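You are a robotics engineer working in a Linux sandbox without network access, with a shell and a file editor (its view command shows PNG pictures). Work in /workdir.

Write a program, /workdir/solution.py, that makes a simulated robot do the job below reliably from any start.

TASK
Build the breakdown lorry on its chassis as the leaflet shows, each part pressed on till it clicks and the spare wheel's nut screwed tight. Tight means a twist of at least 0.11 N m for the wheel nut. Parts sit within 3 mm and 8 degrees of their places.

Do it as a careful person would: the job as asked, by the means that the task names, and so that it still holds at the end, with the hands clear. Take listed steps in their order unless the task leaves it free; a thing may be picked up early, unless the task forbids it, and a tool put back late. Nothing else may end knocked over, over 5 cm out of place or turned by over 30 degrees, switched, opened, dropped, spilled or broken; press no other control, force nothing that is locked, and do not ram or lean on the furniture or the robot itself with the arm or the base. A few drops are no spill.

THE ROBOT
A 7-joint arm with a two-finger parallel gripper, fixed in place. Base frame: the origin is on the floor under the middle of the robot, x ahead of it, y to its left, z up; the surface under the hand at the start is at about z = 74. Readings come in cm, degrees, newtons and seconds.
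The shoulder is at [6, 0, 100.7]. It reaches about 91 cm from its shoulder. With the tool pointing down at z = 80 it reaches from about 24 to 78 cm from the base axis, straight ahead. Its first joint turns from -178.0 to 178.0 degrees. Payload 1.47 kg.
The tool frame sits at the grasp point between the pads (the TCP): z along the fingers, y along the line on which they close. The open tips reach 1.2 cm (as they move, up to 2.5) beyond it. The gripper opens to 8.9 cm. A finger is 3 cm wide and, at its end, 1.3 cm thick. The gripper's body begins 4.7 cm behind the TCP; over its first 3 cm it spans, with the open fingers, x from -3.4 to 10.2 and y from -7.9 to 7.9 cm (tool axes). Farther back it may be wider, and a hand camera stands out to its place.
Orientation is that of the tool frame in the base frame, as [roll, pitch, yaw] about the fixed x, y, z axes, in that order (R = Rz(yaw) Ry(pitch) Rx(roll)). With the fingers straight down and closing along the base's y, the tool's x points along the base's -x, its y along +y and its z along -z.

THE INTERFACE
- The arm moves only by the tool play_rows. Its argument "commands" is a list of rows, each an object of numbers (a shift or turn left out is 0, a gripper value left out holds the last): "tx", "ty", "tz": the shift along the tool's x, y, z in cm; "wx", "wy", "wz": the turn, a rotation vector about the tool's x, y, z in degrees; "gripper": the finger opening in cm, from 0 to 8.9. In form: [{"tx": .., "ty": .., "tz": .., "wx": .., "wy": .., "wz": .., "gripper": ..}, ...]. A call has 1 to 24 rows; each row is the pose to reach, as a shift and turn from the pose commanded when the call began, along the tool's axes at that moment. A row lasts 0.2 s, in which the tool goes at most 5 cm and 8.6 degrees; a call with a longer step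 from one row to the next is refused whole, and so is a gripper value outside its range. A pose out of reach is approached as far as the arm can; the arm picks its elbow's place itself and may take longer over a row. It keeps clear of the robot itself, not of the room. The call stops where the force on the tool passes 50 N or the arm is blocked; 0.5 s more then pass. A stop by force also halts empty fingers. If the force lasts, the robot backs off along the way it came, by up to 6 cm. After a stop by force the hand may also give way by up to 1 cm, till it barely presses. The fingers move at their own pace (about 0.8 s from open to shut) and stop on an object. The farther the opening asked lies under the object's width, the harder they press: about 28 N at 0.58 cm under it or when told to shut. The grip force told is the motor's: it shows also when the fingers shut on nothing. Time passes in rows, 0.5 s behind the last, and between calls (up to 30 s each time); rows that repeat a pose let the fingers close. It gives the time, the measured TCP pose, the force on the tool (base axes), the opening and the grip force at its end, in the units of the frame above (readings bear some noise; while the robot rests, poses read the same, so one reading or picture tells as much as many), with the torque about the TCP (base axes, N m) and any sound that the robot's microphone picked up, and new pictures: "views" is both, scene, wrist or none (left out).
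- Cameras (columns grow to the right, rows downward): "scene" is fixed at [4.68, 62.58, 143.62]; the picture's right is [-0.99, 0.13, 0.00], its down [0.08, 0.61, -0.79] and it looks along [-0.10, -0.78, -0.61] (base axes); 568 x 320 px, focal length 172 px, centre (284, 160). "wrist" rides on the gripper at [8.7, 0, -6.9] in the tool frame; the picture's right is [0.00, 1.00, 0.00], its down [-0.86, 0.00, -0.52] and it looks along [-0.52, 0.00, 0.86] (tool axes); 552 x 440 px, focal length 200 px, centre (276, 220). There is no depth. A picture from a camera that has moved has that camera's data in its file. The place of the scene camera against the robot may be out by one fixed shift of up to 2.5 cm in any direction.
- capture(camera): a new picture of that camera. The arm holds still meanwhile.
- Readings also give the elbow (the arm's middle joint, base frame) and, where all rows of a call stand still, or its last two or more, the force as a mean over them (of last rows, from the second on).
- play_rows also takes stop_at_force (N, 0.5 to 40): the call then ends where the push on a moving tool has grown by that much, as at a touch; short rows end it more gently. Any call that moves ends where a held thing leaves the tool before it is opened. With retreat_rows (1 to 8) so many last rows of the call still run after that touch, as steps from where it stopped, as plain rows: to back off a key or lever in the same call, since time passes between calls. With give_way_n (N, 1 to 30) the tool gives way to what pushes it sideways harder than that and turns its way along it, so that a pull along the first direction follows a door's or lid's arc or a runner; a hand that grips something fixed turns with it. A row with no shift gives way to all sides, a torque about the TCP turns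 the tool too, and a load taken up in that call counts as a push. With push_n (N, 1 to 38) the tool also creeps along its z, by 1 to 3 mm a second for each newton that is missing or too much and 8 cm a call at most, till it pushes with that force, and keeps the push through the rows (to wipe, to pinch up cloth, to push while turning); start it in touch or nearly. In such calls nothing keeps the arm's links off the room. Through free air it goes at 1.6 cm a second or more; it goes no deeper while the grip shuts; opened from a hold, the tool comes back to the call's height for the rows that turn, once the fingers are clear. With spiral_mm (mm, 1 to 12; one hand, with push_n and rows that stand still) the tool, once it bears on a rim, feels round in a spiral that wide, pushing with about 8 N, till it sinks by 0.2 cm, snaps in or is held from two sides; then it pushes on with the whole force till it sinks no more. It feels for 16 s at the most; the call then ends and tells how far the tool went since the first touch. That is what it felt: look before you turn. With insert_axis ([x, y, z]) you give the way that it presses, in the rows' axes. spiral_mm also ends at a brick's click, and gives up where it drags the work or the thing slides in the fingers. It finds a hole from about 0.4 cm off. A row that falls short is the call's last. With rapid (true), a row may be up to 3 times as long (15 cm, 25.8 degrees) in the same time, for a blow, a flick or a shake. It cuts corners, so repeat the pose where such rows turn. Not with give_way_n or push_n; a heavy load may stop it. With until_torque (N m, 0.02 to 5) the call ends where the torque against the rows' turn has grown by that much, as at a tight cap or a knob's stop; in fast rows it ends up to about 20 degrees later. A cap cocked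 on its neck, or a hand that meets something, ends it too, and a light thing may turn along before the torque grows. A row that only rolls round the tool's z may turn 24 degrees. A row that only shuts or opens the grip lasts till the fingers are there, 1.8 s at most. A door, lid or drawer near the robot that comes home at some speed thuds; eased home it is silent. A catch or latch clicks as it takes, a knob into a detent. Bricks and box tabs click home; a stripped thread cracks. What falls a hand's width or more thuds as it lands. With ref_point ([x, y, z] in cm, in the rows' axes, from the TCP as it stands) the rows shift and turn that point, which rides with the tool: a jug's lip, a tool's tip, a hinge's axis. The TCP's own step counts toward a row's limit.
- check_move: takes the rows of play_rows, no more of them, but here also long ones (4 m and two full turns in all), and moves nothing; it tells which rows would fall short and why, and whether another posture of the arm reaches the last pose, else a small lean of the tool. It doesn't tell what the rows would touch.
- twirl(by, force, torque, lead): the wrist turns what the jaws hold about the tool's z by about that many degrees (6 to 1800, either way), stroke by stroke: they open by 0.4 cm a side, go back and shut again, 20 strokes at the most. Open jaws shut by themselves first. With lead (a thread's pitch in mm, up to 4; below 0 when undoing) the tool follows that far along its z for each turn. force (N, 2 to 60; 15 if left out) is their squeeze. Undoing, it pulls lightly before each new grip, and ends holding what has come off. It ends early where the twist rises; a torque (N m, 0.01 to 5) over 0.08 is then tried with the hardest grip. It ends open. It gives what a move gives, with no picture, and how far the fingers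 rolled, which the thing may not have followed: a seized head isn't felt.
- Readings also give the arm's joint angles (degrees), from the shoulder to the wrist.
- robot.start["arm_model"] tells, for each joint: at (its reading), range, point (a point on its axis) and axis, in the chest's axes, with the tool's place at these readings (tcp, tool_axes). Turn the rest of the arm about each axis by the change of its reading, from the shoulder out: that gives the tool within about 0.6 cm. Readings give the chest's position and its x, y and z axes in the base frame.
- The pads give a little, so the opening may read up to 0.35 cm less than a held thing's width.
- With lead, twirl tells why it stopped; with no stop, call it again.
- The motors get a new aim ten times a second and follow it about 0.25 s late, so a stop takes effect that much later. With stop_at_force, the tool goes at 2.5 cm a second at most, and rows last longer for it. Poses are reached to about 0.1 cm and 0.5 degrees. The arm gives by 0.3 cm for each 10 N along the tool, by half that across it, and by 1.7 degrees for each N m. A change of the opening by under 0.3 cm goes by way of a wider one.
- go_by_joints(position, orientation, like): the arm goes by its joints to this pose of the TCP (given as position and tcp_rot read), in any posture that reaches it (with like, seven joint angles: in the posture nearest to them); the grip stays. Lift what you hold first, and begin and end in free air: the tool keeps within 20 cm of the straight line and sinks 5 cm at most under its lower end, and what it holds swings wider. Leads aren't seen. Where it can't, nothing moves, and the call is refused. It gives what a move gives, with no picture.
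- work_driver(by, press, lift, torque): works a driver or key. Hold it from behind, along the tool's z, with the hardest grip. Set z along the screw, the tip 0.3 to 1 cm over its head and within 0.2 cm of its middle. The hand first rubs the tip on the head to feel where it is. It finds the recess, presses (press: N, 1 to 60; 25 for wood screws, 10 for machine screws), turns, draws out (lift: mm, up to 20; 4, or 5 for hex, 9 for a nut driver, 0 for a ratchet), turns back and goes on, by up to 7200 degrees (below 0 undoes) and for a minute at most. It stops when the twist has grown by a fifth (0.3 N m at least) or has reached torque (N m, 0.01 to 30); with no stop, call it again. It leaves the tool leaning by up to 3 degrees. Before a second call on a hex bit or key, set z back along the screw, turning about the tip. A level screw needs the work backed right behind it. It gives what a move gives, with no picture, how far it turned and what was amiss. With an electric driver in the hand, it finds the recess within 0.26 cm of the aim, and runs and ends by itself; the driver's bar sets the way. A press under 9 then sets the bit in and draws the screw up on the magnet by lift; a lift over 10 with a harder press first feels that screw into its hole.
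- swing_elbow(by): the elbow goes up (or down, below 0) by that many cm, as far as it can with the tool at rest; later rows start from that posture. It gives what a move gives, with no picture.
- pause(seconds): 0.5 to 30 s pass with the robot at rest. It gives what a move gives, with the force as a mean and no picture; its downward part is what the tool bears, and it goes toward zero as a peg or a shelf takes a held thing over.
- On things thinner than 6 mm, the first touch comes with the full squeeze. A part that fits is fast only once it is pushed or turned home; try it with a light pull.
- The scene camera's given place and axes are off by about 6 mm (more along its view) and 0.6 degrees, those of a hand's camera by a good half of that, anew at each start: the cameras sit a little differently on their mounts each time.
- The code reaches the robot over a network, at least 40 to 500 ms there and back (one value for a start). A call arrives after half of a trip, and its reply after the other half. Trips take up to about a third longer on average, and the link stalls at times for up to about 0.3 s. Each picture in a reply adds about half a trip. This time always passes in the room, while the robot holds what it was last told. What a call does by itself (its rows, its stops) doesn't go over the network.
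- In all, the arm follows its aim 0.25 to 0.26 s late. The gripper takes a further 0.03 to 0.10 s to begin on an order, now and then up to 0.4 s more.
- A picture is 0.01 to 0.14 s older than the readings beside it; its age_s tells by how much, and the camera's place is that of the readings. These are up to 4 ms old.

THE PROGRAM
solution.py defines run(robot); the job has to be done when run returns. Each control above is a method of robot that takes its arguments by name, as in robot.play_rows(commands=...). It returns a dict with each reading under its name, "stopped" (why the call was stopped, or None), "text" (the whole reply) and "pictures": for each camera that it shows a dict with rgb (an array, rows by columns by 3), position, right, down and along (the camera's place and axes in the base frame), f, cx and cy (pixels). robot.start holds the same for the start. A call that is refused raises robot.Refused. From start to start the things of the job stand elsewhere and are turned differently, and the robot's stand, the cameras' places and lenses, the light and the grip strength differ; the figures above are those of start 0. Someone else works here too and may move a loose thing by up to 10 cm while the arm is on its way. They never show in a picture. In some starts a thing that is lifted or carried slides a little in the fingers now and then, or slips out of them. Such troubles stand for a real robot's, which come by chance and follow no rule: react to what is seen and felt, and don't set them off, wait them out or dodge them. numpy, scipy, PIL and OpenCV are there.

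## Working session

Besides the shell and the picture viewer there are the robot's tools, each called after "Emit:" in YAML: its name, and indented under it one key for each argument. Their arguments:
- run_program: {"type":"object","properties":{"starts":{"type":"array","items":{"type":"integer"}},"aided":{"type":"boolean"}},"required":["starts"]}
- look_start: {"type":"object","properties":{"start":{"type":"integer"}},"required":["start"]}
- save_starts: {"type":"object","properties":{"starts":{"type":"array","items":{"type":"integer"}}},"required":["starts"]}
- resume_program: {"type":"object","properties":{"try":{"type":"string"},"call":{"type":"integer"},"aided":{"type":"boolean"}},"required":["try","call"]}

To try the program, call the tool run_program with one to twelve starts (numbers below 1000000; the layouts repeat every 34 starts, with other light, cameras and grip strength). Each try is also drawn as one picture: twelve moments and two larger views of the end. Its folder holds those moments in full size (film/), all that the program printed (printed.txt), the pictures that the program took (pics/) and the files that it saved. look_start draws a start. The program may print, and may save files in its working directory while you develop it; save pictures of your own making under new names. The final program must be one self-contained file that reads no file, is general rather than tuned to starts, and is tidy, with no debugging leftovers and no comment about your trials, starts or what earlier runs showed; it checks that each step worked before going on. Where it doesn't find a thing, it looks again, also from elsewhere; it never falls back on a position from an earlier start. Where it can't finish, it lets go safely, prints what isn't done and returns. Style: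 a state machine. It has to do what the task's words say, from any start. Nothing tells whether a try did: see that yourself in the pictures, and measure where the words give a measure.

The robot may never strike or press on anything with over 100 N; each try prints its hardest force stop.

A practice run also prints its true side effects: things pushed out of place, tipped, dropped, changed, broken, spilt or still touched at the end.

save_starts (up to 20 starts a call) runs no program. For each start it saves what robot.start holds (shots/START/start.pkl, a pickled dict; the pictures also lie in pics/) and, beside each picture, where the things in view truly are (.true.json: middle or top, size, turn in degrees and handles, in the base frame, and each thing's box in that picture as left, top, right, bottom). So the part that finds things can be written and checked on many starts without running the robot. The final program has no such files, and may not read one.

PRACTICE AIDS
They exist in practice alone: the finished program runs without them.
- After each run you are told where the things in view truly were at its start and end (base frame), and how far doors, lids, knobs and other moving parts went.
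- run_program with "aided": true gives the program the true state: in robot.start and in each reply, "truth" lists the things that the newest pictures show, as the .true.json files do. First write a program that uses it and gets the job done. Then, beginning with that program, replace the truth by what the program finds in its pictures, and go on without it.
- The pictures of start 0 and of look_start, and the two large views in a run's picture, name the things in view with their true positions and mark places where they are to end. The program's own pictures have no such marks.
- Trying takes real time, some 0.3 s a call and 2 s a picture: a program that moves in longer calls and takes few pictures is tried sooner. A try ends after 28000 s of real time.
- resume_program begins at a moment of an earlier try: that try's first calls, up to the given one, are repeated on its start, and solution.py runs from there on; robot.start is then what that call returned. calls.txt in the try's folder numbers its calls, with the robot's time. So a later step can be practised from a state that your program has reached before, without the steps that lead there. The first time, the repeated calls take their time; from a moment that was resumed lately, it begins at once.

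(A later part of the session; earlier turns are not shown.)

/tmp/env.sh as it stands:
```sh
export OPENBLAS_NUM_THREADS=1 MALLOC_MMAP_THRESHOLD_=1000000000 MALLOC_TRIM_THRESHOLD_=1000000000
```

```bash
cd /workdir; . /tmp/env.sh; cp -r src /tmp/src_020; python dev/summ.py 020 all 2>&1 | cut -c1-260 | head -150
```

```text
15
  bumper: [163 476s] align>press chassis [-0.02 -0.01 0.18] est-true [-0.04 -0.06 0.01] -0.2 tilt 0 hand 0.68 n891 SLID [-0.05 0.12 -2. ] track 0.64 
  spare wheel:  ! 204 carry stopped in row 10: the held thing left the tool; None [0.3, 1.3, -0.4] [52.78, -17.1, 87.83] LEFT 
  spare wheel: [204 588s] carry RAISED Dropped() [-12. 11.5 -8.2 118.3 1.4 50.4 71. ] [ 52.78 -17.1 87.83] spare 21.0 
  spare wheel: [205 590s] dropped>look_round 
  spare wheel: [210 604s] look_round>choose +spare wheel[ 43.34 -21.36 74.96]up1.0s0.71 
  spare wheel: [231 667s] press>feel off [-0.01 -0. 1.18] F [0. 0.6 1.3] 
  wheel nut: [252 722s] press>feel off [ 0. -0.02 1.09] F [0.4 0.5 0.8] 
  exhaust stack: [290 975s] lift>square_up HIDDEN 2 
  exhaust stack:  ! 291 square_up None thud [-0.5, 0.1, 0.1] [67.96, -9.05, 91.39] 
  exhaust stack: [291 979s] square_up>carry est-true [-0.04 -1.39 11.89] 14.3 tilt 0 hand 0.16 n813 SLID [ 0.34 -0.24 5. ] roll 6.3 
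  exhaust stack:  ! 292 carry stopped in row 1: the held thing left the tool; None [-0.3, -0.7, -0.7] [67.95, -9.05, 91.39] LEFT 
  exhaust stack: [292 981s] carry RAISED Dropped() [ 5. 34.4 -18.4 79.6 11.1 67.6 75.4] [67.95 -9.05 91.39] spare 7.8 
  exhaust stack: [293 982s] dropped>look_round 
  exhaust stack: [298 997s] look_round>choose +exhaust stack[68.03 -7.2 77.91]up1.0s0.69 
  exhaust stack: [314 1045s] align>press chassis [-0.03 -0.04 0.08] est-true [ 0.03 -0.09 -0.07] 0.9 tilt 1 hand 0.51 n652 SLID [0. 0. 0.] track 0.65 
  exhaust stack: [336 1101s] align>press chassis [ 0.05 0.05 -0.18] est-true [ 0.04 -0.05 0. ] -0.7 tilt 0 hand 0.68 n626 SLID [0. 0. 0.] track 0.61 
  crane post: [357 1156s] align>press chassis [ 0.04 -0.01 -0.04] est-true [ 0.04 -0.01 -0.06] -0.1 tilt 0 hand 0.84 n758 SLID [0.05 0.36 1. ] track 0.75 
17
  exhaust stack: [261 890s] lift>square_up HIDDEN 2 
  exhaust stack: [264 900s] align>press chassis [-0.01 0.03 0.01] est-true [0.02 0.02 0.07] -1.1 tilt 0 hand 0.76 n787 SLID [0. 0. 0.] track 0.66 
  exhaust stack: [288 963s] align>press chassis [ 0.03 0. -0.13] est-true [ 0.04 -0.07 0.03] 0.1 tilt 0 hand 0.75 n807 SLID [0. 0. 0.] track 0.63 
23
  bonnet: [186 556s] align>set_down chassis [0. 0. 0.] est-true [-0.02 0.03 0.04] 0.3 tilt 1 hand 0.70 n793 
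  bonnet:  ! 188 set_down stopped in row 10: the force on the tool changed None [0.3, -0.7, 0.2] [60.29, 32.9, 78.63] 
  bonnet: [193 573s] locate RAISED Blocked('the arm fell short') [ 27.9 64.4 -1.4 21.2 6.9 104.7 29.3] [62.64 32.59 93.44] spare -0.0 
  exhaust stack: [297 988s] lift>square_up HIDDEN 2 
  exhaust stack: [300 997s] align>press chassis [-0.02 0.04 0.07] est-true [-0.01 0.01 -0.11] -0.7 tilt 0 hand 0.69 n612 SLID [0. 0. 0.] track 0.62 
  exhaust stack: [323 1056s] align>press chassis [0.01 0.03 0. ] est-true [-0.05 -0.03 -0.06] -0.6 tilt 0 hand 0.70 n609 SLID [0. 0. 0.] track 0.60 
26
  battery pack:  ! 27 carry stopped in row 4: the held thing left the tool; None [-1.3, 0.0, -0.5] [43.11, -4.9, 87.03] LEFT 
  battery pack: [27 118s] carry RAISED Dropped() [-23.2 -10.8 15.6 145.6 4.4 44. -51.1] [43.11 -4.9 87.03] spare 33.5 
  battery pack: [28 120s] dropped>look_round 
  battery pack: [33 134s] look_round>choose +battery pack[ 47.82 -16.26 75.3 ]up0.0s0.52 
  battery pack: [51 222s] align>set_down chassis [0. 0. 0.] est-true [-0.03 -0.06 0.52] -0.0 tilt 11 hand 0.71 n750 SLID [ 0.26 -0.18 3. ] 
  battery pack:  ! 53 set_down stopped in row 9: the force on the tool changed None [0.0, -0.1, 1.2] [47.9, 38.69, 77.36] 
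  drive motor: [86 324s] lift>carry HIDDEN 2 
  dashboard: [110 384s] align>press chassis [0.04 0.01 0.14] est-true [ 0.25 -0.02 0.29] -0.3 tilt 5 hand 0.83 n793 SLID [0.1 0.2 3. ] track 0.67 
  seat: [153 494s] lift>carry HIDDEN 2 
  wheel nut: [268 797s] press>feel off [ 0.03 -0. 0.96] F [-2. 0.8 0.8] 
  exhaust stack: [308 1051s] lift>square_up HIDDEN 2 
  exhaust stack: [311 1061s] align>press chassis [-0. 0.04 0.07] est-true [ 0.01 -0.01 -0.18] 0.8 tilt 0 hand 0.71 n740 SLID [0. 0. 0.] track 0.66 
  exhaust stack: [332 1115s] align>press chassis [-0. 0.01 -0.06] est-true [0.02 0.09 0.04] 0.7 tilt 1 hand 0.74 n698 SLID [0. 0. 0.] track 0.61 
  crane post: [357 1190s] align>press chassis [-0. -0.01 0.03] est-true [ 0.01 -0.06 0.01] 0.3 tilt 0 hand 0.65 n800 SLID [0. 0.3 0. ] track 0.66 
27
  dashboard: [76 238s] lift>carry HIDDEN 2 
  bumper: [167 494s] grip>choose gap 3.39 force 0.1 
  bumper: [170 504s] locate>choose -bumper +bumper[47.68 33.07 75.19]up1.0s0.65 
  wheel nut: [253 725s] press>feel off [-0.01 -0.03 1.1 ] F [-0.7 0.3 0.5] 
  exhaust stack: [294 983s] lift>square_up HIDDEN 2 
  exhaust stack: [297 992s] align>press chassis [-0.06 0.02 0.04] est-true [ 0.02 0.04 -0.09] 0.3 tilt 0 hand 0.73 n809 SLID [0. 0. 0.] track 0.63 
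  exhaust stack: [320 1049s] align>press chassis [ 0.01 0.01 -0.06] est-true [ 0.01 -0.04 0.01] -0.1 tilt 0 hand 0.72 n811 SLID [0. 0. 0.] track 0.58 
29
  drive motor: [50 174s] align>press chassis [-0.03 -0.04 -0.02] est-true [ 0.01 -0.03 0.05] 0.1 tilt 1 hand 0.89 n716 SLID [-0.06 0.23 -1. ] track 0.69 
  dashboard: [73 235s] align>press chassis [ 0.01 0.03 -0.03] est-true [ 0.08 -0.04 0.15] 0.0 tilt 4 hand 0.62 n756 SLID [0.07 0.23 2. ] track 0.65 
  bonnet:  ! 183 carry stopped in row 8: the held thing left the tool; None [0.2, -1.0, -0.2] [46.08, 34.37, 87.68] LEFT 
  bonnet: [183 543s] carry RAISED Dropped() [ 37.3 16.5 3.6 111.4 -1.3 51.8 -25.5] [46.08 34.37 87.68] spare 18.3 
  bonnet: [184 544s] dropped>look_round 
  bonnet: [189 560s] look_round>choose +bonnet[43.32 33.01 76.87]up-0.0s0.79 
  bonnet: [205 628s] align>set_down chassis [0. 0. 0.] est-true [0.04 0.03 0.07] 0.0 tilt 0 hand 0.81 n862 
  bonnet:  ! 207 set_down stopped in row 10: the force on the tool changed None [-0.1, -1.2, 0.8] [59.2, 33.27, 78.49] 
  wheel nut: [269 801s] align>press chassis [ 0.02 -0. 0.08] est-true [ 0.04 0.11 -0.06] 0.0 tilt 1 hand 0.75 n558 SLID [-0.03 -0.06 -2. ] track 0.62 
  exhaust stack: [313 1054s] lift>square_up HIDDEN 2 
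  exhaust stack: [316 1063s] align>press chassis [ 0.01 -0. 0.09] est-true [-0.01 0.1 -0.05] 4.9 tilt 0 hand 0.68 n752 SLID [0. 0. 0.] track 0.64 
  exhaust stack: [339 1122s] align>press chassis [ 0.03 0.01 -0.11] est-true [ 0.04 -0.02 -0.02] 5.0 tilt 0 hand 0.77 n750 SLID [0. 0. 0.] track 0.64 
30
  seat: [100 325s] approach>choose above 0.00 
  seat: [103 335s] locate>choose -seat +seat[57.35 37.05 76.39]up1.0s0.77 
  wheel nut: [220 675s] align>set_down chassis [0. 0. 0.] est-true [0.01 0.02 0.07] 0.0 tilt 0 hand 0.66 n537 
  wheel nut:  ! 222 set_down stopped in row 10: the force on the tool changed None [-0.6, 0.2, 0.2] [59.16, -30.83, 77.94] 
  exhaust stack: [286 988s] lift>square_up HIDDEN 2 
  exhaust stack: [289 998s] align>press chassis [-0.07 0.05 0.06] est-true [-0.01 -0.01 0.02] 1.3 tilt 1 hand 0.75 n762 SLID [0. 0. 0.] track 0.66 
  exhaust stack: [311 1052s] align>press chassis [ 0.02 0.03 -0.12] est-true [-0.04 -0.06 0.08] 0.2 tilt 0 hand 0.74 n834 SLID [0. 0. 0.] track 0.62 
31
  battery pack: [27 124s] lift>carry HIDDEN 2 
  drive motor: [49 182s] lift>carry HIDDEN 2 
  spare wheel: [206 629s] press>feel off [ 0.02 -0.03 1.11] F [-0.8 -0.4 1.1] 
  exhaust stack: [265 936s] lift>square_up HIDDEN 2 
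  exhaust stack: [268 946s] align>press chassis [0. 0.03 0.06] est-true [-0.05 0.03 0.05] 0.9 tilt 0 hand 0.75 n745 SLID [0. 0. 0.] track 0.61 
  exhaust stack: [288 1002s] align>press chassis [ 0.05 0.03 -0.05] est-true [ 0.01 0.03 -0.02] -2.6 tilt 0 hand 0.78 n821 SLID [0. 0. 0.] track 0.64 
32
  drive motor: [49 165s] lift>carry HIDDEN 2 
  drive motor: [51 169s] align>press chassis [ 0.04 0.01 -0.13] est-true [ 0.01 -0.02 0.03] -0.1 tilt 0 hand 1.02 n738 SLID [0.04 0.3 2. ] track 0.75 
  dashboard: [73 224s] align>press chassis [ 0.02 -0.01 0.07] est-true [ 0.06 0.03 -0.02] 0.1 tilt 0 hand 1.03 n633 SLID [-0. -0.06 0. ] track 0.71 
  seat: [114 330s] align>press chassis [-0. 0.03 0.22] est-true [0.12 0.03 0.08] -0.1 tilt 1 hand 0.92 n660 SLID [0.13 0.25 2. ] track 0.70 
  spare wheel: [205 575s] press>feel off [0.06 0.01 1.16] F [0.1 0.2 0.1] 
  wheel nut: [219 625s] align>set_down chassis [0. 0. 0.] est-true [-0.01 0.07 -0.04] 0.0 tilt 1 hand 0.83 n512 
  wheel nut:  ! 221 set_down stopped in row 10: the force on the tool changed None [-1.4, 0.2, -0.6] [57.47, -20.14, 77.52] 
  exhaust stack: [284 924s] align>press chassis [-0.02 -0.04 0.05] est-true [-0.01 -0.01 0.05] 2.3 tilt 0 hand 0.75 n888 SLID [0. 0. 0.] track 0.66 
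  exhaust stack: [304 979s] align>press chassis [ 0.01 0.03 -0.08] est-true [0.01 0.03 0.08] 0.1 tilt 0 hand 0.71 n601 SLID [0. 0. 0.] track 0.68 
cal 9 [0.63 0.66] ['0.61 27 ', '0.64 26 ', '0.65 29 ', '0.65 30 ', '0.66 31 ']
score 146 [0.62 0.74] ['0.57 29 spare wheel', '0.59 15 spare wheel', '0.59 26 exhaust stack', '0.59 27 spare wheel', '0.6 26 spare wheel']
lead 146 [ 71.5 226.5] ['49 26 exhaust stack', '58 29 crane post', '58 30 bumper', '59 15 crane post', '59 17 bumper']
above 146 [0.54 0.7 ] ['0 30 seat', '0.43 30 wheel nut', '0.49 23 exhaust stack', '0.5 30 battery pack', '0.51 27 exhaust stack']
hand 159 [0.66 0.83] ['0.16 15 exhaust stack', '0.51 15 exhaust stack', '0.57 23 bonnet', '0.6 23 light bar', '0.6 23 wheel nut']
track 144 [0.62 0.67] ['0.49 23 bonnet', '0.52 29 crane jib', '0.55 27 bonnet', '0.57 29 bumper', '0.58 27 exhaust stack']
shown 135 [0.52 0.67] ['0.39 27 battery pack', '0.41 26 wheel nut', '0.44 15 battery pack', '0.45 17 battery pack', '0.46 26 battery pack']
```

```bash
cd /workdir; cat src/b_kit.py
```

```text
# ------------------------------------------------------------------- the kit
# A part's frame lies in the middle of its underside, x towards the lorry's tail.
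# The chassis' frame lies in the middle of its deck and points the same way.

SIDES = (1, -1)
TABLE = 74.0
DECK_HEIGHT = 6.6
STUD_HEIGHT = 0.6
BOLT_X, BOLT_TOP = 7.1, 3.2
TRAY_FLOOR = 0.4


def chassis_solids():
    wide = [("white", -14.6, 2.6), ("red", -11.2, 0.4), ("red", -8.8, 0.4), ("black", -5.1, 1.2),
            ("blue", -1.9, 1.03), ("blue", -1.9, 1.83), ("white", 1.0, 3.0), ("white", 0.9, 0.8),
            ("white", 1.7, 0.8), ("red", 12.5, 0.8), ("red", 14.1, 0.8)]
    narrow = [(-12.92, 2.32), (-7.08, 2.32), (-5.72, 3.32), (-0.88, 3.32)]
    return ([("grey", box(30.54, 7.95, (-0.4, 0))), ("metal", rod((BOLT_X, 0, 0), (BOLT_X, 0, 3.1), 0.28, 12))]
            + [(colour, stud(x, s * y, 0, 0.77, 0.57, 0.1)) for colour, x, y in wide for s in SIDES]
            + [("yellow", stud(x, s * y, 0, 0.48, 0.57, 0.1)) for x, y in narrow for s in SIDES])


def undercarriage_solids():
    return [("black", box((-11.5, 11.5), 12.8, (-DECK_HEIGHT, -5.9))), ("grey", box(20, 4, (-DECK_HEIGHT, -0.4)))] + [
        ("black", rod((x, s * 4.1, -3.1), (x, s * 6.5, -3.1), 3.2, 16)) for x in (-9.6, 9.2) for s in SIDES]


def rim_solids(x, y, height, wall):
    return ([("tray", box((s * (x / 2 - wall), s * x / 2), y, (0, height))) for s in SIDES]
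            + [("tray", box(x, (s * (y / 2 - wall), s * y / 2), (0, height))) for s in SIDES])


def shell(colour, x, y, z, wall=0.27):
    """A box that is open underneath."""
    height = (0, z - wall)
    return ([(colour, box(x, y, (z - wall, z)))] + [(colour, box(x, (s * (y / 2 - wall), s * y / 2), height)) for s in SIDES]
            + [(colour, box((s * (x / 2 - wall), s * x / 2), y - 2 * wall, height)) for s in SIDES])


def socket(colour, x, y):
    return colour, box(x, y, (-0.015, 0.1))


def boom_corners():
    foot, head = np.array([0.21, 0, 1.73]), np.array([4.02, 0, 7.6])
    across = np.cross(unit(head - foot), Y)
    return np.array([end + a * 0.49 * across + b * 0.435 * Y for end in (foot, head) for a in SIDES for b in SIDES])


class Kind:
    """One kind of part: its shape, the boxes that the pads may pinch along an axis, its symmetry."""

    def __init__(self, name, solids, grips, turns=1):
        self.name, self.solids, self.shape, self.grips, self.turns = name, solids, Shape(solids), grips, turns
        self.twins = [spin(Z, 360 * k / turns) for k in range(turns)]
        self.round = turns > 4
        self.hull = Shape([("metal", self.shape.vertices)], 0.25)
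        areas = np.bincount(self.shape.skin_colour)
        self.paints = np.flatnonzero(areas > 0.2 * areas.sum())

    @cached_property
    def rests(self):
        """The poses in which it can lie on a level surface at the origin; upright comes first."""
        hull = ConvexHull(self.shape.vertices)
        centre = self.shape.skin.mean(0)
        rests = [np.eye(4)]
        for plane in sorted(hull.equations, key=lambda plane: -plane[:3] @ centre - plane[3]):
            turn = aligning(plane[:3], -Z)
            points = (self.shape.vertices - centre) @ turn.T
            foot = ConvexHull(points[points[:, 2] < points[:, 2].min() + 0.03, :2], qhull_options="QJ")
            steady = foot.equations[:, 2].max() < (0.05 * points[:, 2].min() if not self.round else 0)
            if steady and all(between(plane[:3], -(rest @ twin)[2, :3]) > 20 for rest in rests for twin in self.twins):
                rests.append(pose(-Z * (self.shape.vertices @ turn[2]).min(), turn))
        return [rest for rest in rests if not self.round or rest[2, 2] > -0.9]

    def same(self, a, b, within=25):
        if self.round:
            return min(between(a[:3, 2], s * b[:3, 2]) for s in SIDES) < within
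        return min(apart(a @ twin, b)[1] for twin in self.twins) < within

    def standing(self, attitude, middle, floor):
        """The part in that attitude on a floor, straight under or over a middle."""
        across = (middle - apply(attitude, self.shape.middle)) * (1, 1, 0)
        return shifted(attitude, across + Z * (floor - apply(attitude, self.shape.vertices)[:, 2].min()))

    def look_alikes(self, at):
        """The resting attitudes in which the part would fill much the same room as in the given one."""
        def extent(turn):
            return np.ptp(self.shape.vertices @ turn[:3, :3].T, axis=0)

        longest = np.argmax((self.shape.high - self.shape.low) * (np.abs(at[2, :3]) < 0.7))
        frame, alike = spin(Z, heading(at[:, longest])), []
        for rest, quarter in itertools.product(self.rests, range(4)):
            turned = spin(Z, 90 * quarter - heading(rest[:, np.argmin(np.abs(rest[2, :3]))])) @ rest
            fills = np.abs(extent(turned) - extent(inv(frame) @ at)).max() < max(1, 0.4 * self.shape.radius)
            if fills and not any(self.same(frame @ turned, other) for other in alike):
                alike.append(frame @ turned)
        return alike


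def all_round(corners):
    return [(axis, corners) for axis in range(3)]


KINDS = {kind.name: kind for kind in [
    Kind("drive motor",
         [("red", box(4.33, 2.95, (0, 1.36))), ("metal", rod((-1.96, 0, 1.8), (0.92, 0, 1.8), 1.09)),
          ("black", rod((0.92, 0, 1.8), (1.91, 0, 1.8), 1.08)), socket("red", 3.2, 1.6)],
         [(1, box(4.4, 3.0, (0, 1.4))), (0, box(4.4, 3.0, (0, 1.4))), (2, box(4.0, 0.8, (0, 2.9)))]),
    Kind("battery pack",
         [("white", box(2.55, 3.34, (0, 2.6))), ("purple", box(2.62, 3.42, (1.75, 2.23))), socket("white", 1.6, 2.4)],
         all_round(box(2.6, 3.4, (0, 2.6))), turns=2),
    Kind("dashboard",
         [("black", box(1.32, 5.12, (0, 2.6))), ("grey", rod((0.78, -1.5, 3.14), (0.94, -1.5, 3.28), 0.78, 16))],
         [(1, box(1.4, 5.2, (0, 2.6))), (0, box(1.4, (-0.4, 2.6), (0, 2.6))), (2, box(1.4, (-0.4, 2.6), (0, 2.6)))]),
    Kind("seat",
         [("blue", box(2.12, 2.33, (0, 1.38))), ("blue", rounded(box((0.13, 1.08), 2.34, (0.9, 3.97)), 0.25))],
         [(1, box((-0.4, 1.1), 2.4, (0, 4.0))), (0, box((0.1, 1.1), 2.4, (1.5, 4.0)))]),
    Kind("cab",
         shell("yellow", 5.93, 7.72, 6.75) + [("glass", box((-2.985, -2.9), 6.62, (3.62, 6.35)))]
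         + [("glass", box((-2.44, 1.26), (s * 3.8, s * 3.88), (3.62, 6.35))) for s in SIDES]
         + [("yellow", stud(-0.8, s * 1.2, 6.75, 0.77, 0.63, 0.1)) for s in SIDES],
         [(0, box(6.0, 7.8, (0, 6.8))), (1, box(6.0, 7.8, (0, 6.8))), (2, box((0, 3.0), 7.8, (0, 6.8)))]),
    Kind("bumper",
         [("metal", box(1.56, 9.12, (0, 1.6))), socket("grey", 0.8, 6.0)]
         + [("yellow", rod((-0.78, s * 3.4, 0.94), (-1.02, s * 3.4, 0.94), 0.54, 16)) for s in SIDES],
         [(0, box(1.6, 5.6, (0, 1.6))), (2, box(1.6, 9.2, (0, 1.6)))]),
    Kind("bonnet",
         shell("yellow", 6.9, 5.74, 3.76) + [("glass", box((-3.48, -3.4), 3.92, (0.73, 3.4)))]
         + [("metal", box((-3.53, -3.4), 3.6, (z - 0.1, z + 0.1))) for z in (1.05, 1.56, 2.07, 2.58, 3.09)],
         [(1, box(7.0, 5.8, (0, 3.8))), (0, box(7.0, 5.8, (0, 3.8))), (2, box(7.0, 5.8, (0, 3.8)))]),
    Kind("spare wheel",
         [("black", rod((0, 0, 0.05), (0, 0, 1.87), 2.8)), ("white", rod((0, 0, 0.02), (0, 0, 1.89), 1.76)),
          ("metal", rod((0, 0, 0.01), (0, 0, 1.905), 1.48)), ("metal", rod((0, 0, 0), (0, 0, 1.92), 0.29, 12))],
         [(1, box(1.6, 5.8, (0, 2.0))), (2, box(5.0, 5.0, (0, 2.0)))], turns=12),
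    Kind("wheel nut",
         [("red", rod((0, 0, 0.015), (0, 0, 1.5), 1.25)), ("glass", rod((0, 0, 0), (0, 0, 1.515), 0.31, 12))],
         [(1, box(1.2, 2.6, (0, 1.5))), (2, box(2.2, 2.2, (0, 1.5)))], turns=12),
    Kind("light bar",
         [("black", box(1.5, 5.1, (0, 1.07))), ("white", box(1.35, 1.58, (1.07, 1.7)))]
         + [("orange", rounded(box(1.35, (s * 0.79, s * 2.45), (0.87, 1.88)), 0.25)) for s in SIDES],
         [(0, box(1.6, 5.2, (0, 1.1))), (1, box(1.6, 5.2, (0, 1.1))), (2, box(1.4, 5.0, (0, 1.9)))], turns=2),
    Kind("exhaust stack",
         [("black", box(1.73, 1.73, (0, 1.48))), ("metal", rod((0, 0, 1.48), (0, 0, 5.64), 0.7)),
          ("metal", rod((0, 0, 5.64), (0, 0, 7.8), 0.47, 16)), ("glass", rod((0, 0, 7), (0, 0, 7.815), 0.28, 12))],
         [(1, box(0.8, 1.4, (1.6, 5.6)))], turns=4),
    Kind("crane post",
         [("red", box(3.13, 3.13, (0, 1.6))), ("red", box(2.38, 2.38, (1.6, 4.0)))]
         + [("red", stud(a * 0.4, b * 0.4, 4.0, 0.77, 0.6, 0.1)) for a in SIDES for b in SIDES]
         + [("glass", rod((a * 0.6, -1.205, z), (a * 0.6, 1.205, z), 0.36, 6)) for a in SIDES for z in (2.2, 3.4)],
         [(0, box(2.4, 2.4, (1.7, 4.0))), (1, box(2.4, 2.4, (1.7, 4.0))), (0, box(3.2, 3.2, (0, 1.6))),
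          (1, box(3.2, 3.2, (0, 1.6)))], turns=2),
    Kind("crane jib",
         [("orange", box(3.52, 2.55, (0, 1.6))), ("grey", rod((-0.92, -1.01, 2.35), (-0.92, 1.01, 2.35), 0.79)),
          ("orange", boom_corners())],
         [(1, box(3.6, 2.6, (0, 1.6)))]),
]}

# The leaflet's steps in their order: the part, and its place on the deck.
LEAFLET = [
    ("battery pack", (1.3, 0, 0)),
    ("drive motor", (-10.0, 0, 0)),
    ("dashboard", (-5.1, 0, 0)),
    ("seat", (-1.9, -1.43, 0)),
    ("seat", (-1.9, 1.43, 0)),
    ("cab", (-3.3, 0, 0)),
    ("bumper", (-14.6, 0, 0)),
    ("bonnet", (-10.0, 0, 0)),
    ("spare wheel", (BOLT_X, 0, 0)),
    ("wheel nut", (BOLT_X, 0, 2.0)),
    ("light bar", (-4.1, 0, 6.8)),
    ("exhaust stack", (1.0, 3.0, 0)),
    ("exhaust stack", (1.0, -3.0, 0)),
    ("crane post", (13.3, 0, 0)),
    ("crane jib", (13.3, 0, 4.0)),
]

WHEEL, NUT, STACK = KINDS["spare wheel"], KINDS["wheel nut"], KINDS["exhaust stack"]
TRAY_RIM = Shape(rim_solids(25, 26, 1.2, 0.6), 0.3)
TRAY_OUTLINE = Shape([("tray", np.vstack([box(24.9, 25.9, (1.15, 1.2)), box(24.2, 25.2, (0, 0.1))]))], 0.3)
UNDERCARRIAGE = Shape(undercarriage_solids(), 0.3)
CHASSIS_OUTLINE = Shape(chassis_solids()[:1] + undercarriage_solids()[2:], 0.4)
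```

```bash
cd /workdir; cat src/d_sight.py
```

```text
# ---------------------------------------------------- fitting shapes to pictures

GAMMA = 2.2


class Camera:
    """The wrist camera; its mount on the hand is refined by calibration."""

    def __init__(self):
        self.mount = CAMERA_MOUNT

    def aimed(self, point, yaw, distance, lean=0, row=-0.25):
        """The tool pose that shows a point from that distance; row is its slope below the optical axis."""
        turn = facing_down(yaw) @ rot(Y * lean)
        return pose(point - turn @ apply(self.mount, distance * unit(np.array([0, row, 1]))), turn)


class View:
    """One wrist picture."""

    def __init__(self, camera, picture, tool, gap):
        self.camera, self.tool, self.gap, self.rgb = camera, tool, gap, picture["rgb"]
        self.f, self.centre = picture["f"], np.array([picture["cx"], picture["cy"]]) - 0.5
        self.log = np.log(cv2.GaussianBlur(self.rgb.astype(np.float32), (0, 0), 0.6) + 25)
        self.fingers = Shape(finger_solids(gap), 9)
        self.frame = np.zeros(self.rgb.shape[:2], np.uint8)
        self.frame[3:int(0.8 * len(self.frame)), 3:-3] = 1
        self.free = self.frame > cv2.dilate(self.cover([(self.fingers, tool)]), np.ones((7, 7)))

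    @property
    def pose(self):
        return self.tool @ self.camera.mount

    @property
    def eye(self):
        return self.pose[:3, 3]

    @cached_property
    def paints(self):
        """How well each pixel matches each paint, taking the table for neutral."""
        r, g, b = np.moveaxis(self.log[::4, ::4], 2, 0)
        neutral = self.free[::4, ::4] & (r - b < 0.5) & (np.abs(g - (r + b) / 2 - 0.03) < 0.09) & (g > 4.5)
        white = np.median(self.rgb[::4, ::4][neutral], axis=0) if neutral.sum() > 200 else np.array([190, 168, 138])
        r, g, b = np.moveaxis((np.exp(self.log) - 25) / white.astype(np.float32), 2, 0)
        light = np.maximum(np.maximum(r, g), b)
        chroma = (r - g + 1j * ((r + g) / 2 - b)) / (light + 0.08)
        maps = []
        for near, far, width, (dark, bright), worth in PAINTS.values():
            near, run = complex(*near), complex(*far) - complex(*near)
            place = (chroma - near) / run
            off = np.abs(place - np.clip(place.real, 0, 1)) * abs(run) / width
            maps.append(worth * np.exp(-off ** 2 / 2) * np.clip(np.minimum(light - dark, bright - light) * 4 + 0.7, 0, 1))
        maps = np.array(maps, np.float16)
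        glare = self.rgb.min(2) > 225
        maps[:, glare] = np.maximum(maps[:, glare], 0.5)
        return maps

    @cached_property
    def bare(self):
        return self.paints[[COLOURS.index("tray"), COLOURS.index("table")]].astype(np.float32).max(0)

    @cached_property
    def grain(self):
        """The strength and doubled angle of the edges near each pixel, as a complex number."""
        gradient = (cv2.Sobel(self.log, -1, 1, 0) + 1j * cv2.Sobel(self.log, -1, 0, 1)) / 8
        square, power = (gradient ** 2).sum(2), (np.abs(gradient) ** 2).sum(2)
        real, imaginary, power = (cv2.GaussianBlur(layer, (0, 0), 1.0) for layer in (square.real, square.imag, power))
        return (real + 1j * imaginary) / (power + 0.08 ** 2)

    def project(self, points):
        local = apply(inv(self.pose), points)
        return local[..., :2] / np.maximum(local[..., 2:], 0.5) * self.f + self.centre

    def cover(self, bodies):
        """The mask of the pixels that some (shape, pose) pairs cover."""
        mask = np.zeros_like(self.frame)
        for shape, at in bodies:
            for corners in shape.solids:
                cv2.fillConvexPoly(mask, cv2.convexHull(self.project(apply(at, corners)).round().astype(np.int32)), 1)
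        return mask

    @staticmethod
    def pick(image, pixels):
        """The image's values at the nearest pixels."""
        column = np.clip(pixels[..., 0] + 0.5, 0, image.shape[1] - 1).astype(int)
        return image[np.clip(pixels[..., 1] + 0.5, 0, image.shape[0] - 1).astype(int), column]

    def shows(self, points, others=()):
        """Which points are in the picture and hidden neither by the hand nor by the other (shape, pose) pairs."""
        pixels, local = self.project(points), apply(inv(self.tool), points)
        shown = self.pick(self.free, pixels)
        between_pads = ~shown & (self.pick(self.frame, pixels) > 0) & (local[:, 2] < tip_reach(self.gap) + 1)
        shown[between_pads] = ~self.fingers.hides(local[between_pads], self.camera.mount[:3, 3], -0.03)
        for shape, at in others:
            sight, centre = points[shown] - self.eye, apply(at, shape.middle) - self.eye
            near = np.flatnonzero(shown)[np.linalg.norm(np.cross(unit(sight), centre), axis=1) < shape.radius]
            shown[near] = ~shape.hides(apply(inv(at), points[near]), apply(inv(at), self.eye))
        return shown

    def contrast(self, pixels, normals, reach):
        """The relative and the linear change of light across short edges, at half-pixel steps up to reach either way."""
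        steps = np.arange(-reach - 1, reach + 1.01, 0.5)[None, :, None, None]
        sideways = np.array([-1, 0, 1])[None, None, :, None] * (normals[:, ::-1] * (1, -1))[:, None, None]
        grid = (pixels[:, None, None] + steps * normals[:, None, None] + sideways).astype(np.float32)
        flat = grid.reshape(len(pixels), -1, 2)
        colours = cv2.remap(self.log, flat[..., 0], flat[..., 1], cv2.INTER_CUBIC, borderMode=cv2.BORDER_REPLICATE)
        colours = colours.reshape(*grid.shape[:3], 3).mean(2)
        return [np.linalg.norm(scale[:, 2:] - scale[:, :-2], axis=2) for scale in (colours, np.exp(GAMMA * colours))]


def crowding(pixels, length):
    """How many edges run close together at each of their samples."""
    if not len(pixels):
        return 1
    column, row = (pixels - pixels.min(0) + 4).astype(int).T
    ink = np.zeros((row.max() + 5, column.max() + 5))
    np.add.at(ink, (row, column), length)
    return np.maximum(3.5 * cv2.GaussianBlur(ink, (0, 0), 1.4)[row, column], 1)


class Edges:
    """The edges of a shape that a view should show, each with the nearest edge found in the picture."""

    def __init__(self, view, shape, at, reach, others=()):
        index, outline = shape.edges_seen(apply(inv(at), view.eye))
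        shown = view.shows(apply(at, shape.edge[index]), others)
        index, outline = index[shown], outline[shown]
        self.points = apply(at, shape.edge[index])
        pixels = view.project(self.points)
        along = view.project(self.points + 0.01 * shape.along[index] @ at[:3, :3].T) - pixels
        normals = unit(along)[:, ::-1] * (1, -1)
        length = np.minimum(np.linalg.norm(along, axis=1) * 100 * shape.length[index], 3)
        self.size = length / crowding(pixels, length) * np.where(outline, 1, 0.6)
        local = apply(inv(view.pose), self.points)
        slope = np.c_[normals, -(normals * local[:, :2]).sum(1) / local[:, 2]] * view.f / local[:, 2:]
        self.slope = slope @ view.pose[:3, :3].T
        self.aligned = (view.pick(view.grain, pixels) * (normals @ (1, -1j)) ** 2)
        self.steps = np.arange(-reach, reach + 0.01, 0.5)
        self.contrast, linear = view.contrast(pixels, normals, reach) if len(index) else np.zeros((2, 0, len(self.steps) + 2))
        self._search(linear, self.contrast[:, 1:-1], self.steps, reach)

    def _search(self, linear, relative, steps, reach):
        """Blur leaves the peak of the linear change in place; the relative change tells how strong the edge is."""
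        before, here, after = linear[:, :-2], linear[:, 1:-1], linear[:, 2:]
        merit = ((here >= before) & (here > after)) * np.sqrt(relative) * np.exp(-(steps / reach) ** 2)
        best = np.arange(len(merit)), merit.argmax(1)
        bend = np.minimum(before[best] - 2 * here[best] + after[best], -1e-6)
        self.offset = steps[best[1]] + np.clip(0.25 * (before[best] - after[best]) / bend, -0.5, 0.5)
        self.strength = np.where(merit[best] > 0, relative[best], 0)

    def weights(self, scale):
        return self.size * np.clip(self.strength / 0.15 - 0.2, 0, 1) / (1 + (self.offset / scale) ** 2)

    def jacobian(self, origin):
        """Pixels moved per cm of shift and per degree of turn about the origin."""
        return np.c_[self.slope, np.radians(np.cross(self.points - origin, self.slope))]

    def merit(self, origin, twists):
        """For each twist of the shape, how much contrast its edges would lie on."""
        gain = self.size[:, None] * self.contrast / (self.contrast + 0.15)
        gain[:, [0, -1]] = gain.mean(1, keepdims=True)
        jacobian, merits = self.jacobian(origin), []
        for some in np.array_split(twists, len(twists) // 500 + 1):
            step = np.clip(np.rint(2 * (jacobian @ some.T - self.steps[0])) + 1, 0, gain.shape[1] - 1)
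            merits.append(np.take_along_axis(gain, step.astype(int), 1).sum(0))
        return np.concatenate(merits)

    def support(self):
        """The length of edge that the picture confirms."""
        aligned = np.clip(self.aligned.real / (np.abs(self.aligned) + 1e-3) * 1.5 - 0.3, 0, 1)
        return self.size @ (aligned * np.clip(self.strength / 0.08 - 0.3, 0, 1) * np.exp(-(self.offset / 1.1) ** 2))


def stiffness(spread, axes=np.eye(3), lever=np.zeros(3)):
    """A prior on twists, from its standard deviations along and about some axes at a lever from the origin."""
    frame = np.kron(np.eye(len(spread) // 3), axes.T)
    frame[:3, 3:6] = axes.T @ np.radians(np.cross(np.eye(3), lever)).T
    return frame.T @ np.diag(np.array(spread, float) ** -2) @ frame


def twist_from(anchor, at):
    return np.r_[at[:3, 3] - anchor[:3, 3], rotvec(at @ inv(anchor))]


def twist_grid(spans, count=9):
    return np.array(list(itertools.product(*[np.linspace(-span, span, count if span else 1) for span in spans])))


def snap_to(views, shape, at, twists, others=(), reach=12):
    """The best of many twists of a pose."""
    merit = sum(Edges(view, shape, at, reach, others).merit(at[:3, 3], twists) for view in views)
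    return nudged(at, twists[merit.argmax()])


def confirmed(seen):
    return sum(edges.support() for edges in seen) / (sum(edges.size.sum() for edges in seen) + 10)


def fit(views, shape, start, prior, others=(), reaches=(4, 3, 2, 1.5, 1.5)):
    """The pose near start at which the shape's edges lie on those of the pictures, and the share confirmed."""
    at = start
    for reach in reaches:
        seen = [Edges(view, shape, at, reach, others) for view in views]
        normal, pull = prior.copy(), -prior @ twist_from(start, at)
        for edges in seen:
            jacobian = edges.jacobian(at[:3, 3])
            weighted = jacobian.T * edges.weights(reach / 3)
            normal, pull = normal + weighted @ jacobian, pull + weighted @ edges.offset
        at = nudged(at, np.linalg.solve(normal, pull))
    return at, confirmed(seen)


def track(views, shape, start, others):
    """Follows a thing that may have been pushed a little over the table. Returns its pose and the share confirmed."""
    prior, fits = stiffness((0.3, 0.3, 0.001, 0.001, 0.001, 0.5)), []
    for twists, reach in ((twist_grid((0.3, 0.3, 0, 0, 0, 0.8), 5), 8), (twist_grid((1.2, 1.2, 0, 0, 0, 3), 13), 20)):
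        fits.append(fit(views, shape, snap_to(views, shape, start, twists, others, reach), prior, others, (3, 2, 1.5, 1.5)))
        if fits[-1][1] > 0.5:
            break
    return max(fits, key=lambda pair: pair[1])


def calibrate(views, lorry, chassis):
    """Fits the lorry and the camera's mount together. Returns the chassis' pose and the share confirmed."""
    camera, start, first_mount = views[0].camera, chassis, views[0].camera.mount
    alone = []
    for view in views:
        at = snap_to([view], lorry, chassis, twist_grid((1.2, 1.2, 0.9, 0, 0, 2.4)), reach=18)
        at = snap_to([view], lorry, at, twist_grid((0.4, 0.4, 0.4, 0, 0, 0.8), 7), reach=8)
        alone.append(fit([view], lorry, at, stiffness((1, 1, 1, 0.1, 0.1, 1)))[0])
    prior = stiffness((9, 9, 0.02, 0.01, 0.01, 9, 0.3, 0.3, 0.3, 0.1, 0.1, 0.1))
    for reach in (2, 3, 2, 2, 1.5, 1.5):
        seen = [Edges(view, lorry, at, reach) for view, at in zip(views, alone)]
        normal, pull = prior.copy(), -prior @ np.r_[twist_from(start, chassis), twist_from(first_mount, camera.mount)]
        for view, edges, at in zip(views, seen, alone):
            by_chassis = edges.jacobian(chassis[:3, 3])
            jacobian = np.c_[by_chassis, -edges.jacobian(view.eye) @ np.kron(np.eye(2), view.tool[:3, :3])]
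            weighted = jacobian.T * edges.weights(reach / 3)
            normal += weighted @ jacobian
            pull += weighted @ (edges.offset + by_chassis @ twist_from(chassis, at))
        step = np.linalg.solve(normal, pull)
        chassis, camera.mount = nudged(chassis, step[:6]), nudged(camera.mount, step[6:])
        alone = [chassis] * len(views)
    return chassis, confirmed(seen)


def patches(view, shape, at, others):
    """For the face samples that a view shows: their area in pixels, how well each has its paint, how bare each looks."""
    index = shape.skin_seen(apply(inv(at), view.eye))
    index = index[view.shows(apply(at, shape.skin[index]), others)]
    points = apply(at, shape.skin[index])
    sight, pixels = view.eye - points, view.project(points)
    facing = (unit(sight) * (shape.skin_normal[index] @ at[:3, :3].T)).sum(1)
    colours = view.pick(np.moveaxis(view.paints, 0, 2), pixels).astype(float)
    return (facing * (0.3 * view.f) ** 2 / (sight ** 2).sum(1),
            colours[range(len(index)), shape.skin_colour[index]], view.pick(view.bare, pixels))


def stands_out(views, shape, at, others):
    """How much of the band round a shape's outline is bare table or tray, or belongs to something known."""
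    bare = []
    for view in views:
        outline = view.cover([(shape, at)])
        band = (cv2.dilate(outline, np.ones((9, 9))) > cv2.dilate(outline, np.ones((5, 5)))) & view.free
        bare.append(np.maximum(view.bare[band], 0.6 * view.cover(others)[band]))
    return np.concatenate(bare + [[0]]).mean()


def judge(views, shape, at, others=()):
    """How well the pictures bear out a shape at a pose: a score from 0 to 1, and the weight of the evidence."""
    seen = [Edges(view, shape, at, 1.5, others) for view in views]
    area, match, bare = np.hstack([patches(view, shape, at, others) for view in views])
    score = confirmed(seen) ** 0.6 * (area @ match / (area.sum() + 1e-6)) ** 0.4
    weight = sum(edges.support() - 0.4 * edges.size.sum() for edges in seen)
    return score, weight + 0.25 * area @ np.log((match + 0.2) / (np.maximum(bare, 0.3) + 0.2))


def likeness(view, clear, shape, turn, places):
    """A quick verdict on a shape in one attitude at many places: the sum of matches and the count of samples."""
    directions, edges, runs, faces, paints = shape.aspects
    local = (view.pose[:3, :3].T @ turn).astype(np.float32)
    origins = apply(inv(view.pose), places).astype(np.float32)
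    aspect = ((origins + local @ shape.middle) @ local @ directions.T).argmin(1)
    points = (np.concatenate([edges, faces], 1).astype(np.float32) @ local.T)[aspect] + origins[:, None]
    flat = points[..., :2] / np.maximum(points[..., 2:], 1)
    height, width = clear.shape
    column, row = np.moveaxis((flat * view.f + (view.centre + 0.5).astype(np.float32)).astype(np.int32), 2, 0)
    pixel = np.clip(row, 0, height - 1) * width + np.clip(column, 0, width - 1)
    count = edges.shape[1]
    run = (runs.astype(np.float32) @ local.T)[aspect]
    run = run[..., 0] + 1j * run[..., 1] - (flat[:, :count, 0] + 1j * flat[:, :count, 1]) * run[..., 2]
    on_edge = -(view.grain.take(pixel[:, :count]) * run.conj() ** 2).real / (np.abs(run) ** 2 + 1e-3)
    on_face = view.paints.take(paints[aspect] * height * width + pixel[:, count:])
    shown = clear.take(pixel)
    return (np.c_[on_edge, on_face] * shown).sum(1), shown.sum(1)


def likely_poses(sights, shape, attitudes, cells, count):
    """The best few poses of a shape over cells of a surface. A sight is a view, its clear pixels and its cells."""
    poses, merits = [], []
    for attitude in attitudes:
        at = shifted(attitude, apply(attitude, shape.middle) * (-1, -1, 0))
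        total, samples = np.zeros(len(cells)), np.full(len(cells), 12.0)
        for view, clear, mine in sights:
            matches, shown = likeness(view, clear, shape, at[:3, :3], cells[mine] + at[:3, 3])
            total[mine] += matches
            samples[mine] += shown
        poses.append(at)
        merits.append(total / samples)
    merits, found = np.array(merits), []
    turns = np.array(poses)[:, :3, :3]
    for _ in range(count):
        attitude, cell = np.unravel_index(merits.argmax(), merits.shape)
        found.append((merits[attitude, cell], shifted(poses[attitude], cells[cell])))
        alike = (turns * turns[attitude]).sum((1, 2)) > 1 + 2 * np.cos(np.radians(40))
        near = np.linalg.norm(cells - cells[cell], axis=1) < 0.5 * shape.radius + 0.5
        merits[np.ix_(alike, near)] = -1
        merits[:, near] -= 0.025
    return [at for merit, at in found if merit > max(0.25, found[0][0] - 0.25)]


class Hold:
    """How a part sits between the pads: its pose in the tool frame, and its edges as they looked when it was gripped."""

    def __init__(self, view, shape, held):
        self.shape, self.first, self.pose = shape, held, held
        self.pivot = Z * (tip_reach(view.gap) - 0.6)
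        at = view.tool @ held
        eye = apply(inv(at), view.eye)
        surface = apply(at, np.vstack([shape.skin[shape.skin_seen(eye)], shape.edge[shape.edges_seen(eye)[0]]]))
        mask = cv2.dilate(view.cover([(shape, at)]), np.ones((3, 3))) & view.frame & (np.abs(view.grain) > 0.3)
        pixels = np.argwhere(mask)[:, ::-1]
        depth = apply(inv(view.pose), surface[KDTree(view.project(surface)).query(pixels)[1]])[:, 2:]
        points = apply(view.pose, np.c_[(pixels - view.centre) / view.f, np.ones(len(pixels))] * depth)
        beside = [view.shows(points + s * 0.1 * view.tool[:3, 1]) for s in SIDES]
        chosen = np.flatnonzero(beside[0] & beside[1])
        chosen = chosen[::len(chosen) // 900 + 1]
        self.points, self.grain = apply(inv(view.tool), points[chosen]), view.pick(view.grain, pixels[chosen])

    def update(self, view):
        """Follows the part if it has slid down or swung between the pads. Returns how well it is recognised."""
        down = unit(-view.tool[2, :3] * (1, 0, 1))
        slides = np.array([a * down + b * X for a in np.arange(-0.3, 1.6, 0.06) for b in (0, -0.15, 0.15, -0.3, 0.3)])
        motions, matches = [], []
        for swing in np.arange(-25, 26):
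            turn = pose(self.pivot) @ spin(Y, swing) @ pose(-self.pivot)
            pixels = view.project(apply(view.tool, apply(turn, self.points) + slides[:, None]))
            match = (view.pick(view.grain, pixels) @ self.grain.conj()).real / ((np.abs(self.grain) ** 2).sum() + 1)
            cost = 0.004 * abs(swing) + 0.05 * np.linalg.norm(slides, axis=1) + 0.25 * np.abs(np.cross(slides, down)[:, 1])
            motions.append(shifted(turn, slides[(match - cost).argmax()]))
            matches.append((match - cost).max())
        now = view.pick(view.grain, view.project(apply(view.tool @ self.pose @ inv(self.first), self.points)))
        unmoved = (now @ self.grain.conj()).real / ((np.abs(self.grain) ** 2).sum() + 1)
        moved = motions[np.argmax(matches)] @ self.first
        before, after = (judge([view], self.shape, view.tool @ held)[0] for held in (self.pose, moved))
        if max(matches) > unmoved + 0.04 and after > before - 0.12:
            self.pose = moved
            return max(matches)
        return max(unmoved, before - 0.25)

    def follow_roll(self, view):
        """Finds how far a part with a round stem and a square foot has rolled about its own axis."""
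        at, reaches = view.tool @ self.pose, (3, 2, 1.5, 1.5)
        best, top = 0, fit([view], self.shape, at, stiffness((0.1, 0.1, 0.1, 0.01, 0.01, 0.01)), (), reaches)[1] + 0.02
        for guess in range(-36, 37, 12):
            found, share = fit([view], self.shape, at @ spin(Z, guess), stiffness((0.1, 0.1, 0.1, 0.01, 0.01, 30)), (), reaches)
            roll = (heading((inv(at) @ found)[:, 0]) + 45) % 90 - 45
            if share - 0.001 * abs(roll) > top:
                best, top = roll, share - 0.001 * abs(roll)
        self.first, self.pose = self.first @ spin(Z, best), self.pose @ spin(Z, best)
```

```bash
cd /workdir; grep -n "exhaust" runs/020_start29/trace.txt | cut -c1-330 | tail -40; cat dev/z_debug.py | head -120
```

```text
119:[300 1021s] choose>locate ==== exhaust stack try 1
130:[323 1077s] choose>locate ==== exhaust stack try 1


# ===================== dev only
import pickle as _pk, time as _tm, traceback as _tb, base64 as _b64, zlib as _zl
np.set_printoptions(precision=2, suppress=True, linewidth=200)
_LOG, _OUT, _B, _SNAP = [], [], [], []
_RESUME = None
_TN = {'lorry seat': 'seat', 'lorry cab': 'cab', 'front bumper': 'bumper', 'lorry bonnet': 'bonnet'}
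_OX = {'dashboard': -.36, 'bumper': .15, 'bonnet': .07, 'crane jib': -1.3}
def note(*a):
    _OUT.append(' '.join(str(x) for x in a))
    with open('trace.txt', 'a') as f: f.write(_OUT[-1] + '\n')
def _true(b, kind, near):
    T = [t for t in b.arm.reply.get('truth', []) if _TN.get(t['name'], t['name']) == kind.name]
    if not T: return ''
    t = min(T, key=lambda t: np.linalg.norm(np.array(t['centre']) - apply(near, kind.shape.middle))); R = rot(Z * t['yaw'])
    at = pose(np.array([*t['centre'][:2], t['foot_top_z'][0]]) + R @ (X * _OX.get(kind.name, 0)), R)
    d = min(((wrap(heading(near[:, 0]) - heading((at @ w)[:, 0]))) for w in kind.twins), key=abs)
    if t['tilt'] > 45: return f"mid-true {apply(near, kind.shape.middle) - t['centre']} tilt {t['tilt']}"
    return f"est-true {near[:3, 3] - at[:3, 3]} {0 if kind.round else d:.1f} tilt {t['tilt']}"
_call = Arm.call
def _logged(self, control, **a):
    t0 = _tm.time(); before = self.reply
    try: return _call(self, control, **a)
    finally:
        r = self.reply; b = _B[0]; b.calls += r is not before; b.wait += _tm.time() - t0
        if r is not before and (r.get('stopped') or r.get('heard') or 'left the tool' in r['text'] or 'spiral_mm' in a):
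            note('     !', b.calls, b.state, str(r.get('stopped'))[:48], r.get('heard'), r['ft_force'], r['position'], 'LEFT' * ('left the tool' in r['text']))
Arm.call = _logged
def _state(b):
    B = b.bench
    return dict(state=b.state, call=b.calls, mount=b.camera.mount, held=b.hold and b.hold.pose, hold=b.hold and dict(b.hold.__dict__, shape=None), part=b.part and (b.part.kind.name, b.part.at), index=B.loose.index(b.part) if b.part in B.loose else None,
                plan=b.plan and (b.plan.grasp.tool, b.plan.grasp.width, b.plan.goal, b.plan.rest), entry=b.plan and (b.plan.grasp.entry, b.plan.grasp.span), tries=b.tries, last_seen=b.last_seen, stand=B.stand, chassis=B.chassis, loose=[(p.kind.name, p.at, p.score) for p in B.loose],
                mounted=[(k.name, p) for k, p in B.mounted], trays=[(r.high, a) for r, a in B.trays], table=None if B.table is None else _zl.compress(np.packbits(B.table).tobytes()))
def restore(B, d):
    B.chassis = d['chassis']; B.stand = d.get('stand', d['chassis']); B.trays = [(TRAY_RIM, a) for h, a in d['trays']]
    B.table = None if d['table'] is None else np.unpackbits(np.frombuffer(_zl.decompress(d['table']), np.uint8))[:GRID[..., 0].size].reshape(GRID.shape[:2]) > 0
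    B.rebuild([(KINDS[n], p) for n, p in d['mounted']])
    B.loose = [Part(KINDS[n], a, s) for n, a, s in d['loose']]
_pic = Builder.picture
def _picture(self):
    v = _pic(self)
    _LOG.append(dict(_state(self), jpg=cv2.imencode('.png', v.rgb)[1], f=v.f, tool=v.tool, gap=v.gap, truth=self.arm.reply.get('truth')))
    return v
Builder.picture = _picture
def _wrap(name):
    f = getattr(Builder, name)
    def g(b):
        c0 = b.calls; b.state = name; _SNAP.append(_state(b)); p = b.part; ch = b.bench.chassis; before = {id(q): q for q in b.bench.loose}
        try: nxt = f(b)
        except Exception as e:
            note(f'[{b.calls} {b.arm.reply["t"]:.0f}s] {name} RAISED {e!r} {b.arm.joints} {b.arm.pose[:3, 3]} spare {b.arm.spare_reach(b.arm.pose):.1f}'); raise
        x = ''
        if name == 'survey' and b.bench.chassis is not None: x = f"{b.bench.chassis[:3, 3]} {heading(b.bench.chassis[:, 0]):.1f} mount {twist_from(CAMERA_MOUNT, b.camera.mount)} missing {[k.name for k in b.bench.missing()]}"
        if name == 'choose' and b.part: x = f'==== {b.part.kind.name} try {b.tries}'
        if name in ('locate', 'search', 'look_round'):
            now = {id(q): q for q in b.bench.loose}
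            x = ' '.join([f'-{q.kind.name}' for i, q in before.items() if i not in now] + [f'+{q.kind.name}{q.middle}up{q.at[2, 2]:.1f}s{q.score:.2f}' for i, q in now.items() if i not in before])
        if name == 'locate' and p in b.bench.loose: x += f" views {len(b.views)} score {p.score:.2f} up {p.at[2, 2]:.2f} {_true(b, p.kind, p.at)}"
        if name in ('prepare', 'bring_near') and b.plan: g_ = b.plan.grasp; x = f"final {b.plan.final} w {g_.width:.1f} q {g_.quality:.2f} skew {apart(g_.tool, g_.entry)[1]:.0f} lean {lean(p.at @ g_.entry):.0f} tip {apply(g_.tool, Z * tip_reach(g_.width))}"
        if name == 'grip': x = f"gap {b.arm.gap} force {b.arm.reply['finger_force']}"
        if name == 'align' and b.hold is not None: x = f"chassis {twist_from(ch, b.bench.chassis)[[0, 1, 5]]} {_true(b, p.kind, b.arm.pose @ b.hold.pose)}"
        if name in ('press', 'screw', 'feel') and b.hold is not None: x = f"off {b.arm.pose[:3, 3] - b.target()[:3, 3]} F {b.arm.force}"
        if name in ('square_up',): x = _true(b, p.kind, b.arm.pose @ b.hold.pose)
        if name == 'lift' and b.calls - c0 > 1: x = f'HIDDEN {b.calls - c0}'
        if name == 'release': x = _true(b, p.kind, b.bench.chassis @ b.plan.goal)
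        x += ''.join(_X); _X.clear()
        if x or nxt is None or name not in ('carry', 'approach', 'begin', 'lift') or name == 'approach' and nxt != b.grip: note(f'[{b.calls} {b.arm.reply["t"]:.0f}s] {name}>{nxt and nxt.__name__} {x}')
        return nxt
    g.__name__ = name; setattr(Builder, name, g)
for _n in 'begin survey choose search locate bring_near prepare approach grip carry align set_down press feel back_off put_back screw unscrew look_round release dropped recover give_up inspect lift square_up press_again'.split():
    if hasattr(Builder, _n): _wrap(_n)
_X = []
def _spy(owner, name, show):
    f = owner[name] if isinstance(owner, dict) else getattr(owner, name)
    def g(*a, **k):
        r = f(*a, **k); _X.append(show(r, *a)); return r
    owner.__setitem__(name, g) if isinstance(owner, dict) else setattr(owner, name, g)
_spy(Bench, 'study', lambda r, *a: f' lead {r:.0f}')
_spy(Bench, 'still_mounted', lambda r, B, v: f' kept {len(r)}/{len(B.mounted)}')
_spy(Bench, 'shows_mounted', lambda r, *a: f' shown {r:.2f}')
_spy(Hold, 'update', lambda r, h, v: f' hand {r:.2f} n{len(h.points)}' + ('' if h.pose is h.first else f' SLID {twist_from(h.first, h.pose)[[0, 2, 4]]}'))
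_spy(globals(), 'calibrate', lambda r, *a: f' cal {r[1]:.2f}')
_spy(globals(), 'track', lambda r, v, sh, *a: f' track {r[1]:.2f}' if sh is _B[0].bench.built and _B[0].state != 'survey' else '')
_spy(globals(), 'judge', lambda r, *a: f' above {r[0]:.2f}' if _B[0].state == 'approach' else '')
_spy(Hold, 'follow_roll', lambda r, h, v: f' roll {heading((inv(inv(_B[0].plan.grasp.tool)) @ h.pose)[:, 0]):.1f}')
_spy(Arm, 'call', lambda r, s, c: f" twirl {r['fingers rolled']} {r['stopped']}" if c == 'twirl' else '')
_init = Builder.__init__
def _i(self, robot):
    self.calls = self.wait = 0; self.state = ''; _B[:] = [self]
    d = _RESUME and _pk.loads(_b64.b64decode(_RESUME))
    if d: robot.start.update(d['model']) if 'arm_model' not in robot.start else None
    _init(self, robot); self.model = {k: robot.start[k] for k in ('arm_model', 'chest position')}
    if d:
        restore(self.bench, d); self.camera.mount, self.tries, self.calls = d['mount'], d['tries'], d['call']
        if d.get('hold'): self.hold = Hold.__new__(Hold); self.hold.__dict__ = d['hold']
        self.part = None if d['index'] is None else self.bench.loose[d['index']]
        if self.hold: self.hold.shape = self.part.kind.shape
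        self.plan = d['plan'] and Plan(Grasp(d['plan'][0], d['plan'][1], 0, *(d.get('entry') or ())), *d['plan'][2:])
        self.begin = getattr(self, d['state']); self.last_seen = d.get('last_seen'); self.lorry_lost = False
Builder.__init__ = _i
_run = run
def run(robot):
    t0 = _tm.time()
    try: _run(robot)
    except Exception: note(_tb.format_exc()); print(_tb.format_exc()[-400:])
    b = _B[0]
    _pk.dump(_LOG, open('views.pkl', 'wb')); _pk.dump((_SNAP, b.model), open('snaps.pkl', 'wb'))
    print(f'mounted {len(b.bench.mounted)} pics {len(_LOG)} real {_tm.time() - t0:.0f}s waiting {b.wait:.0f}s')
```

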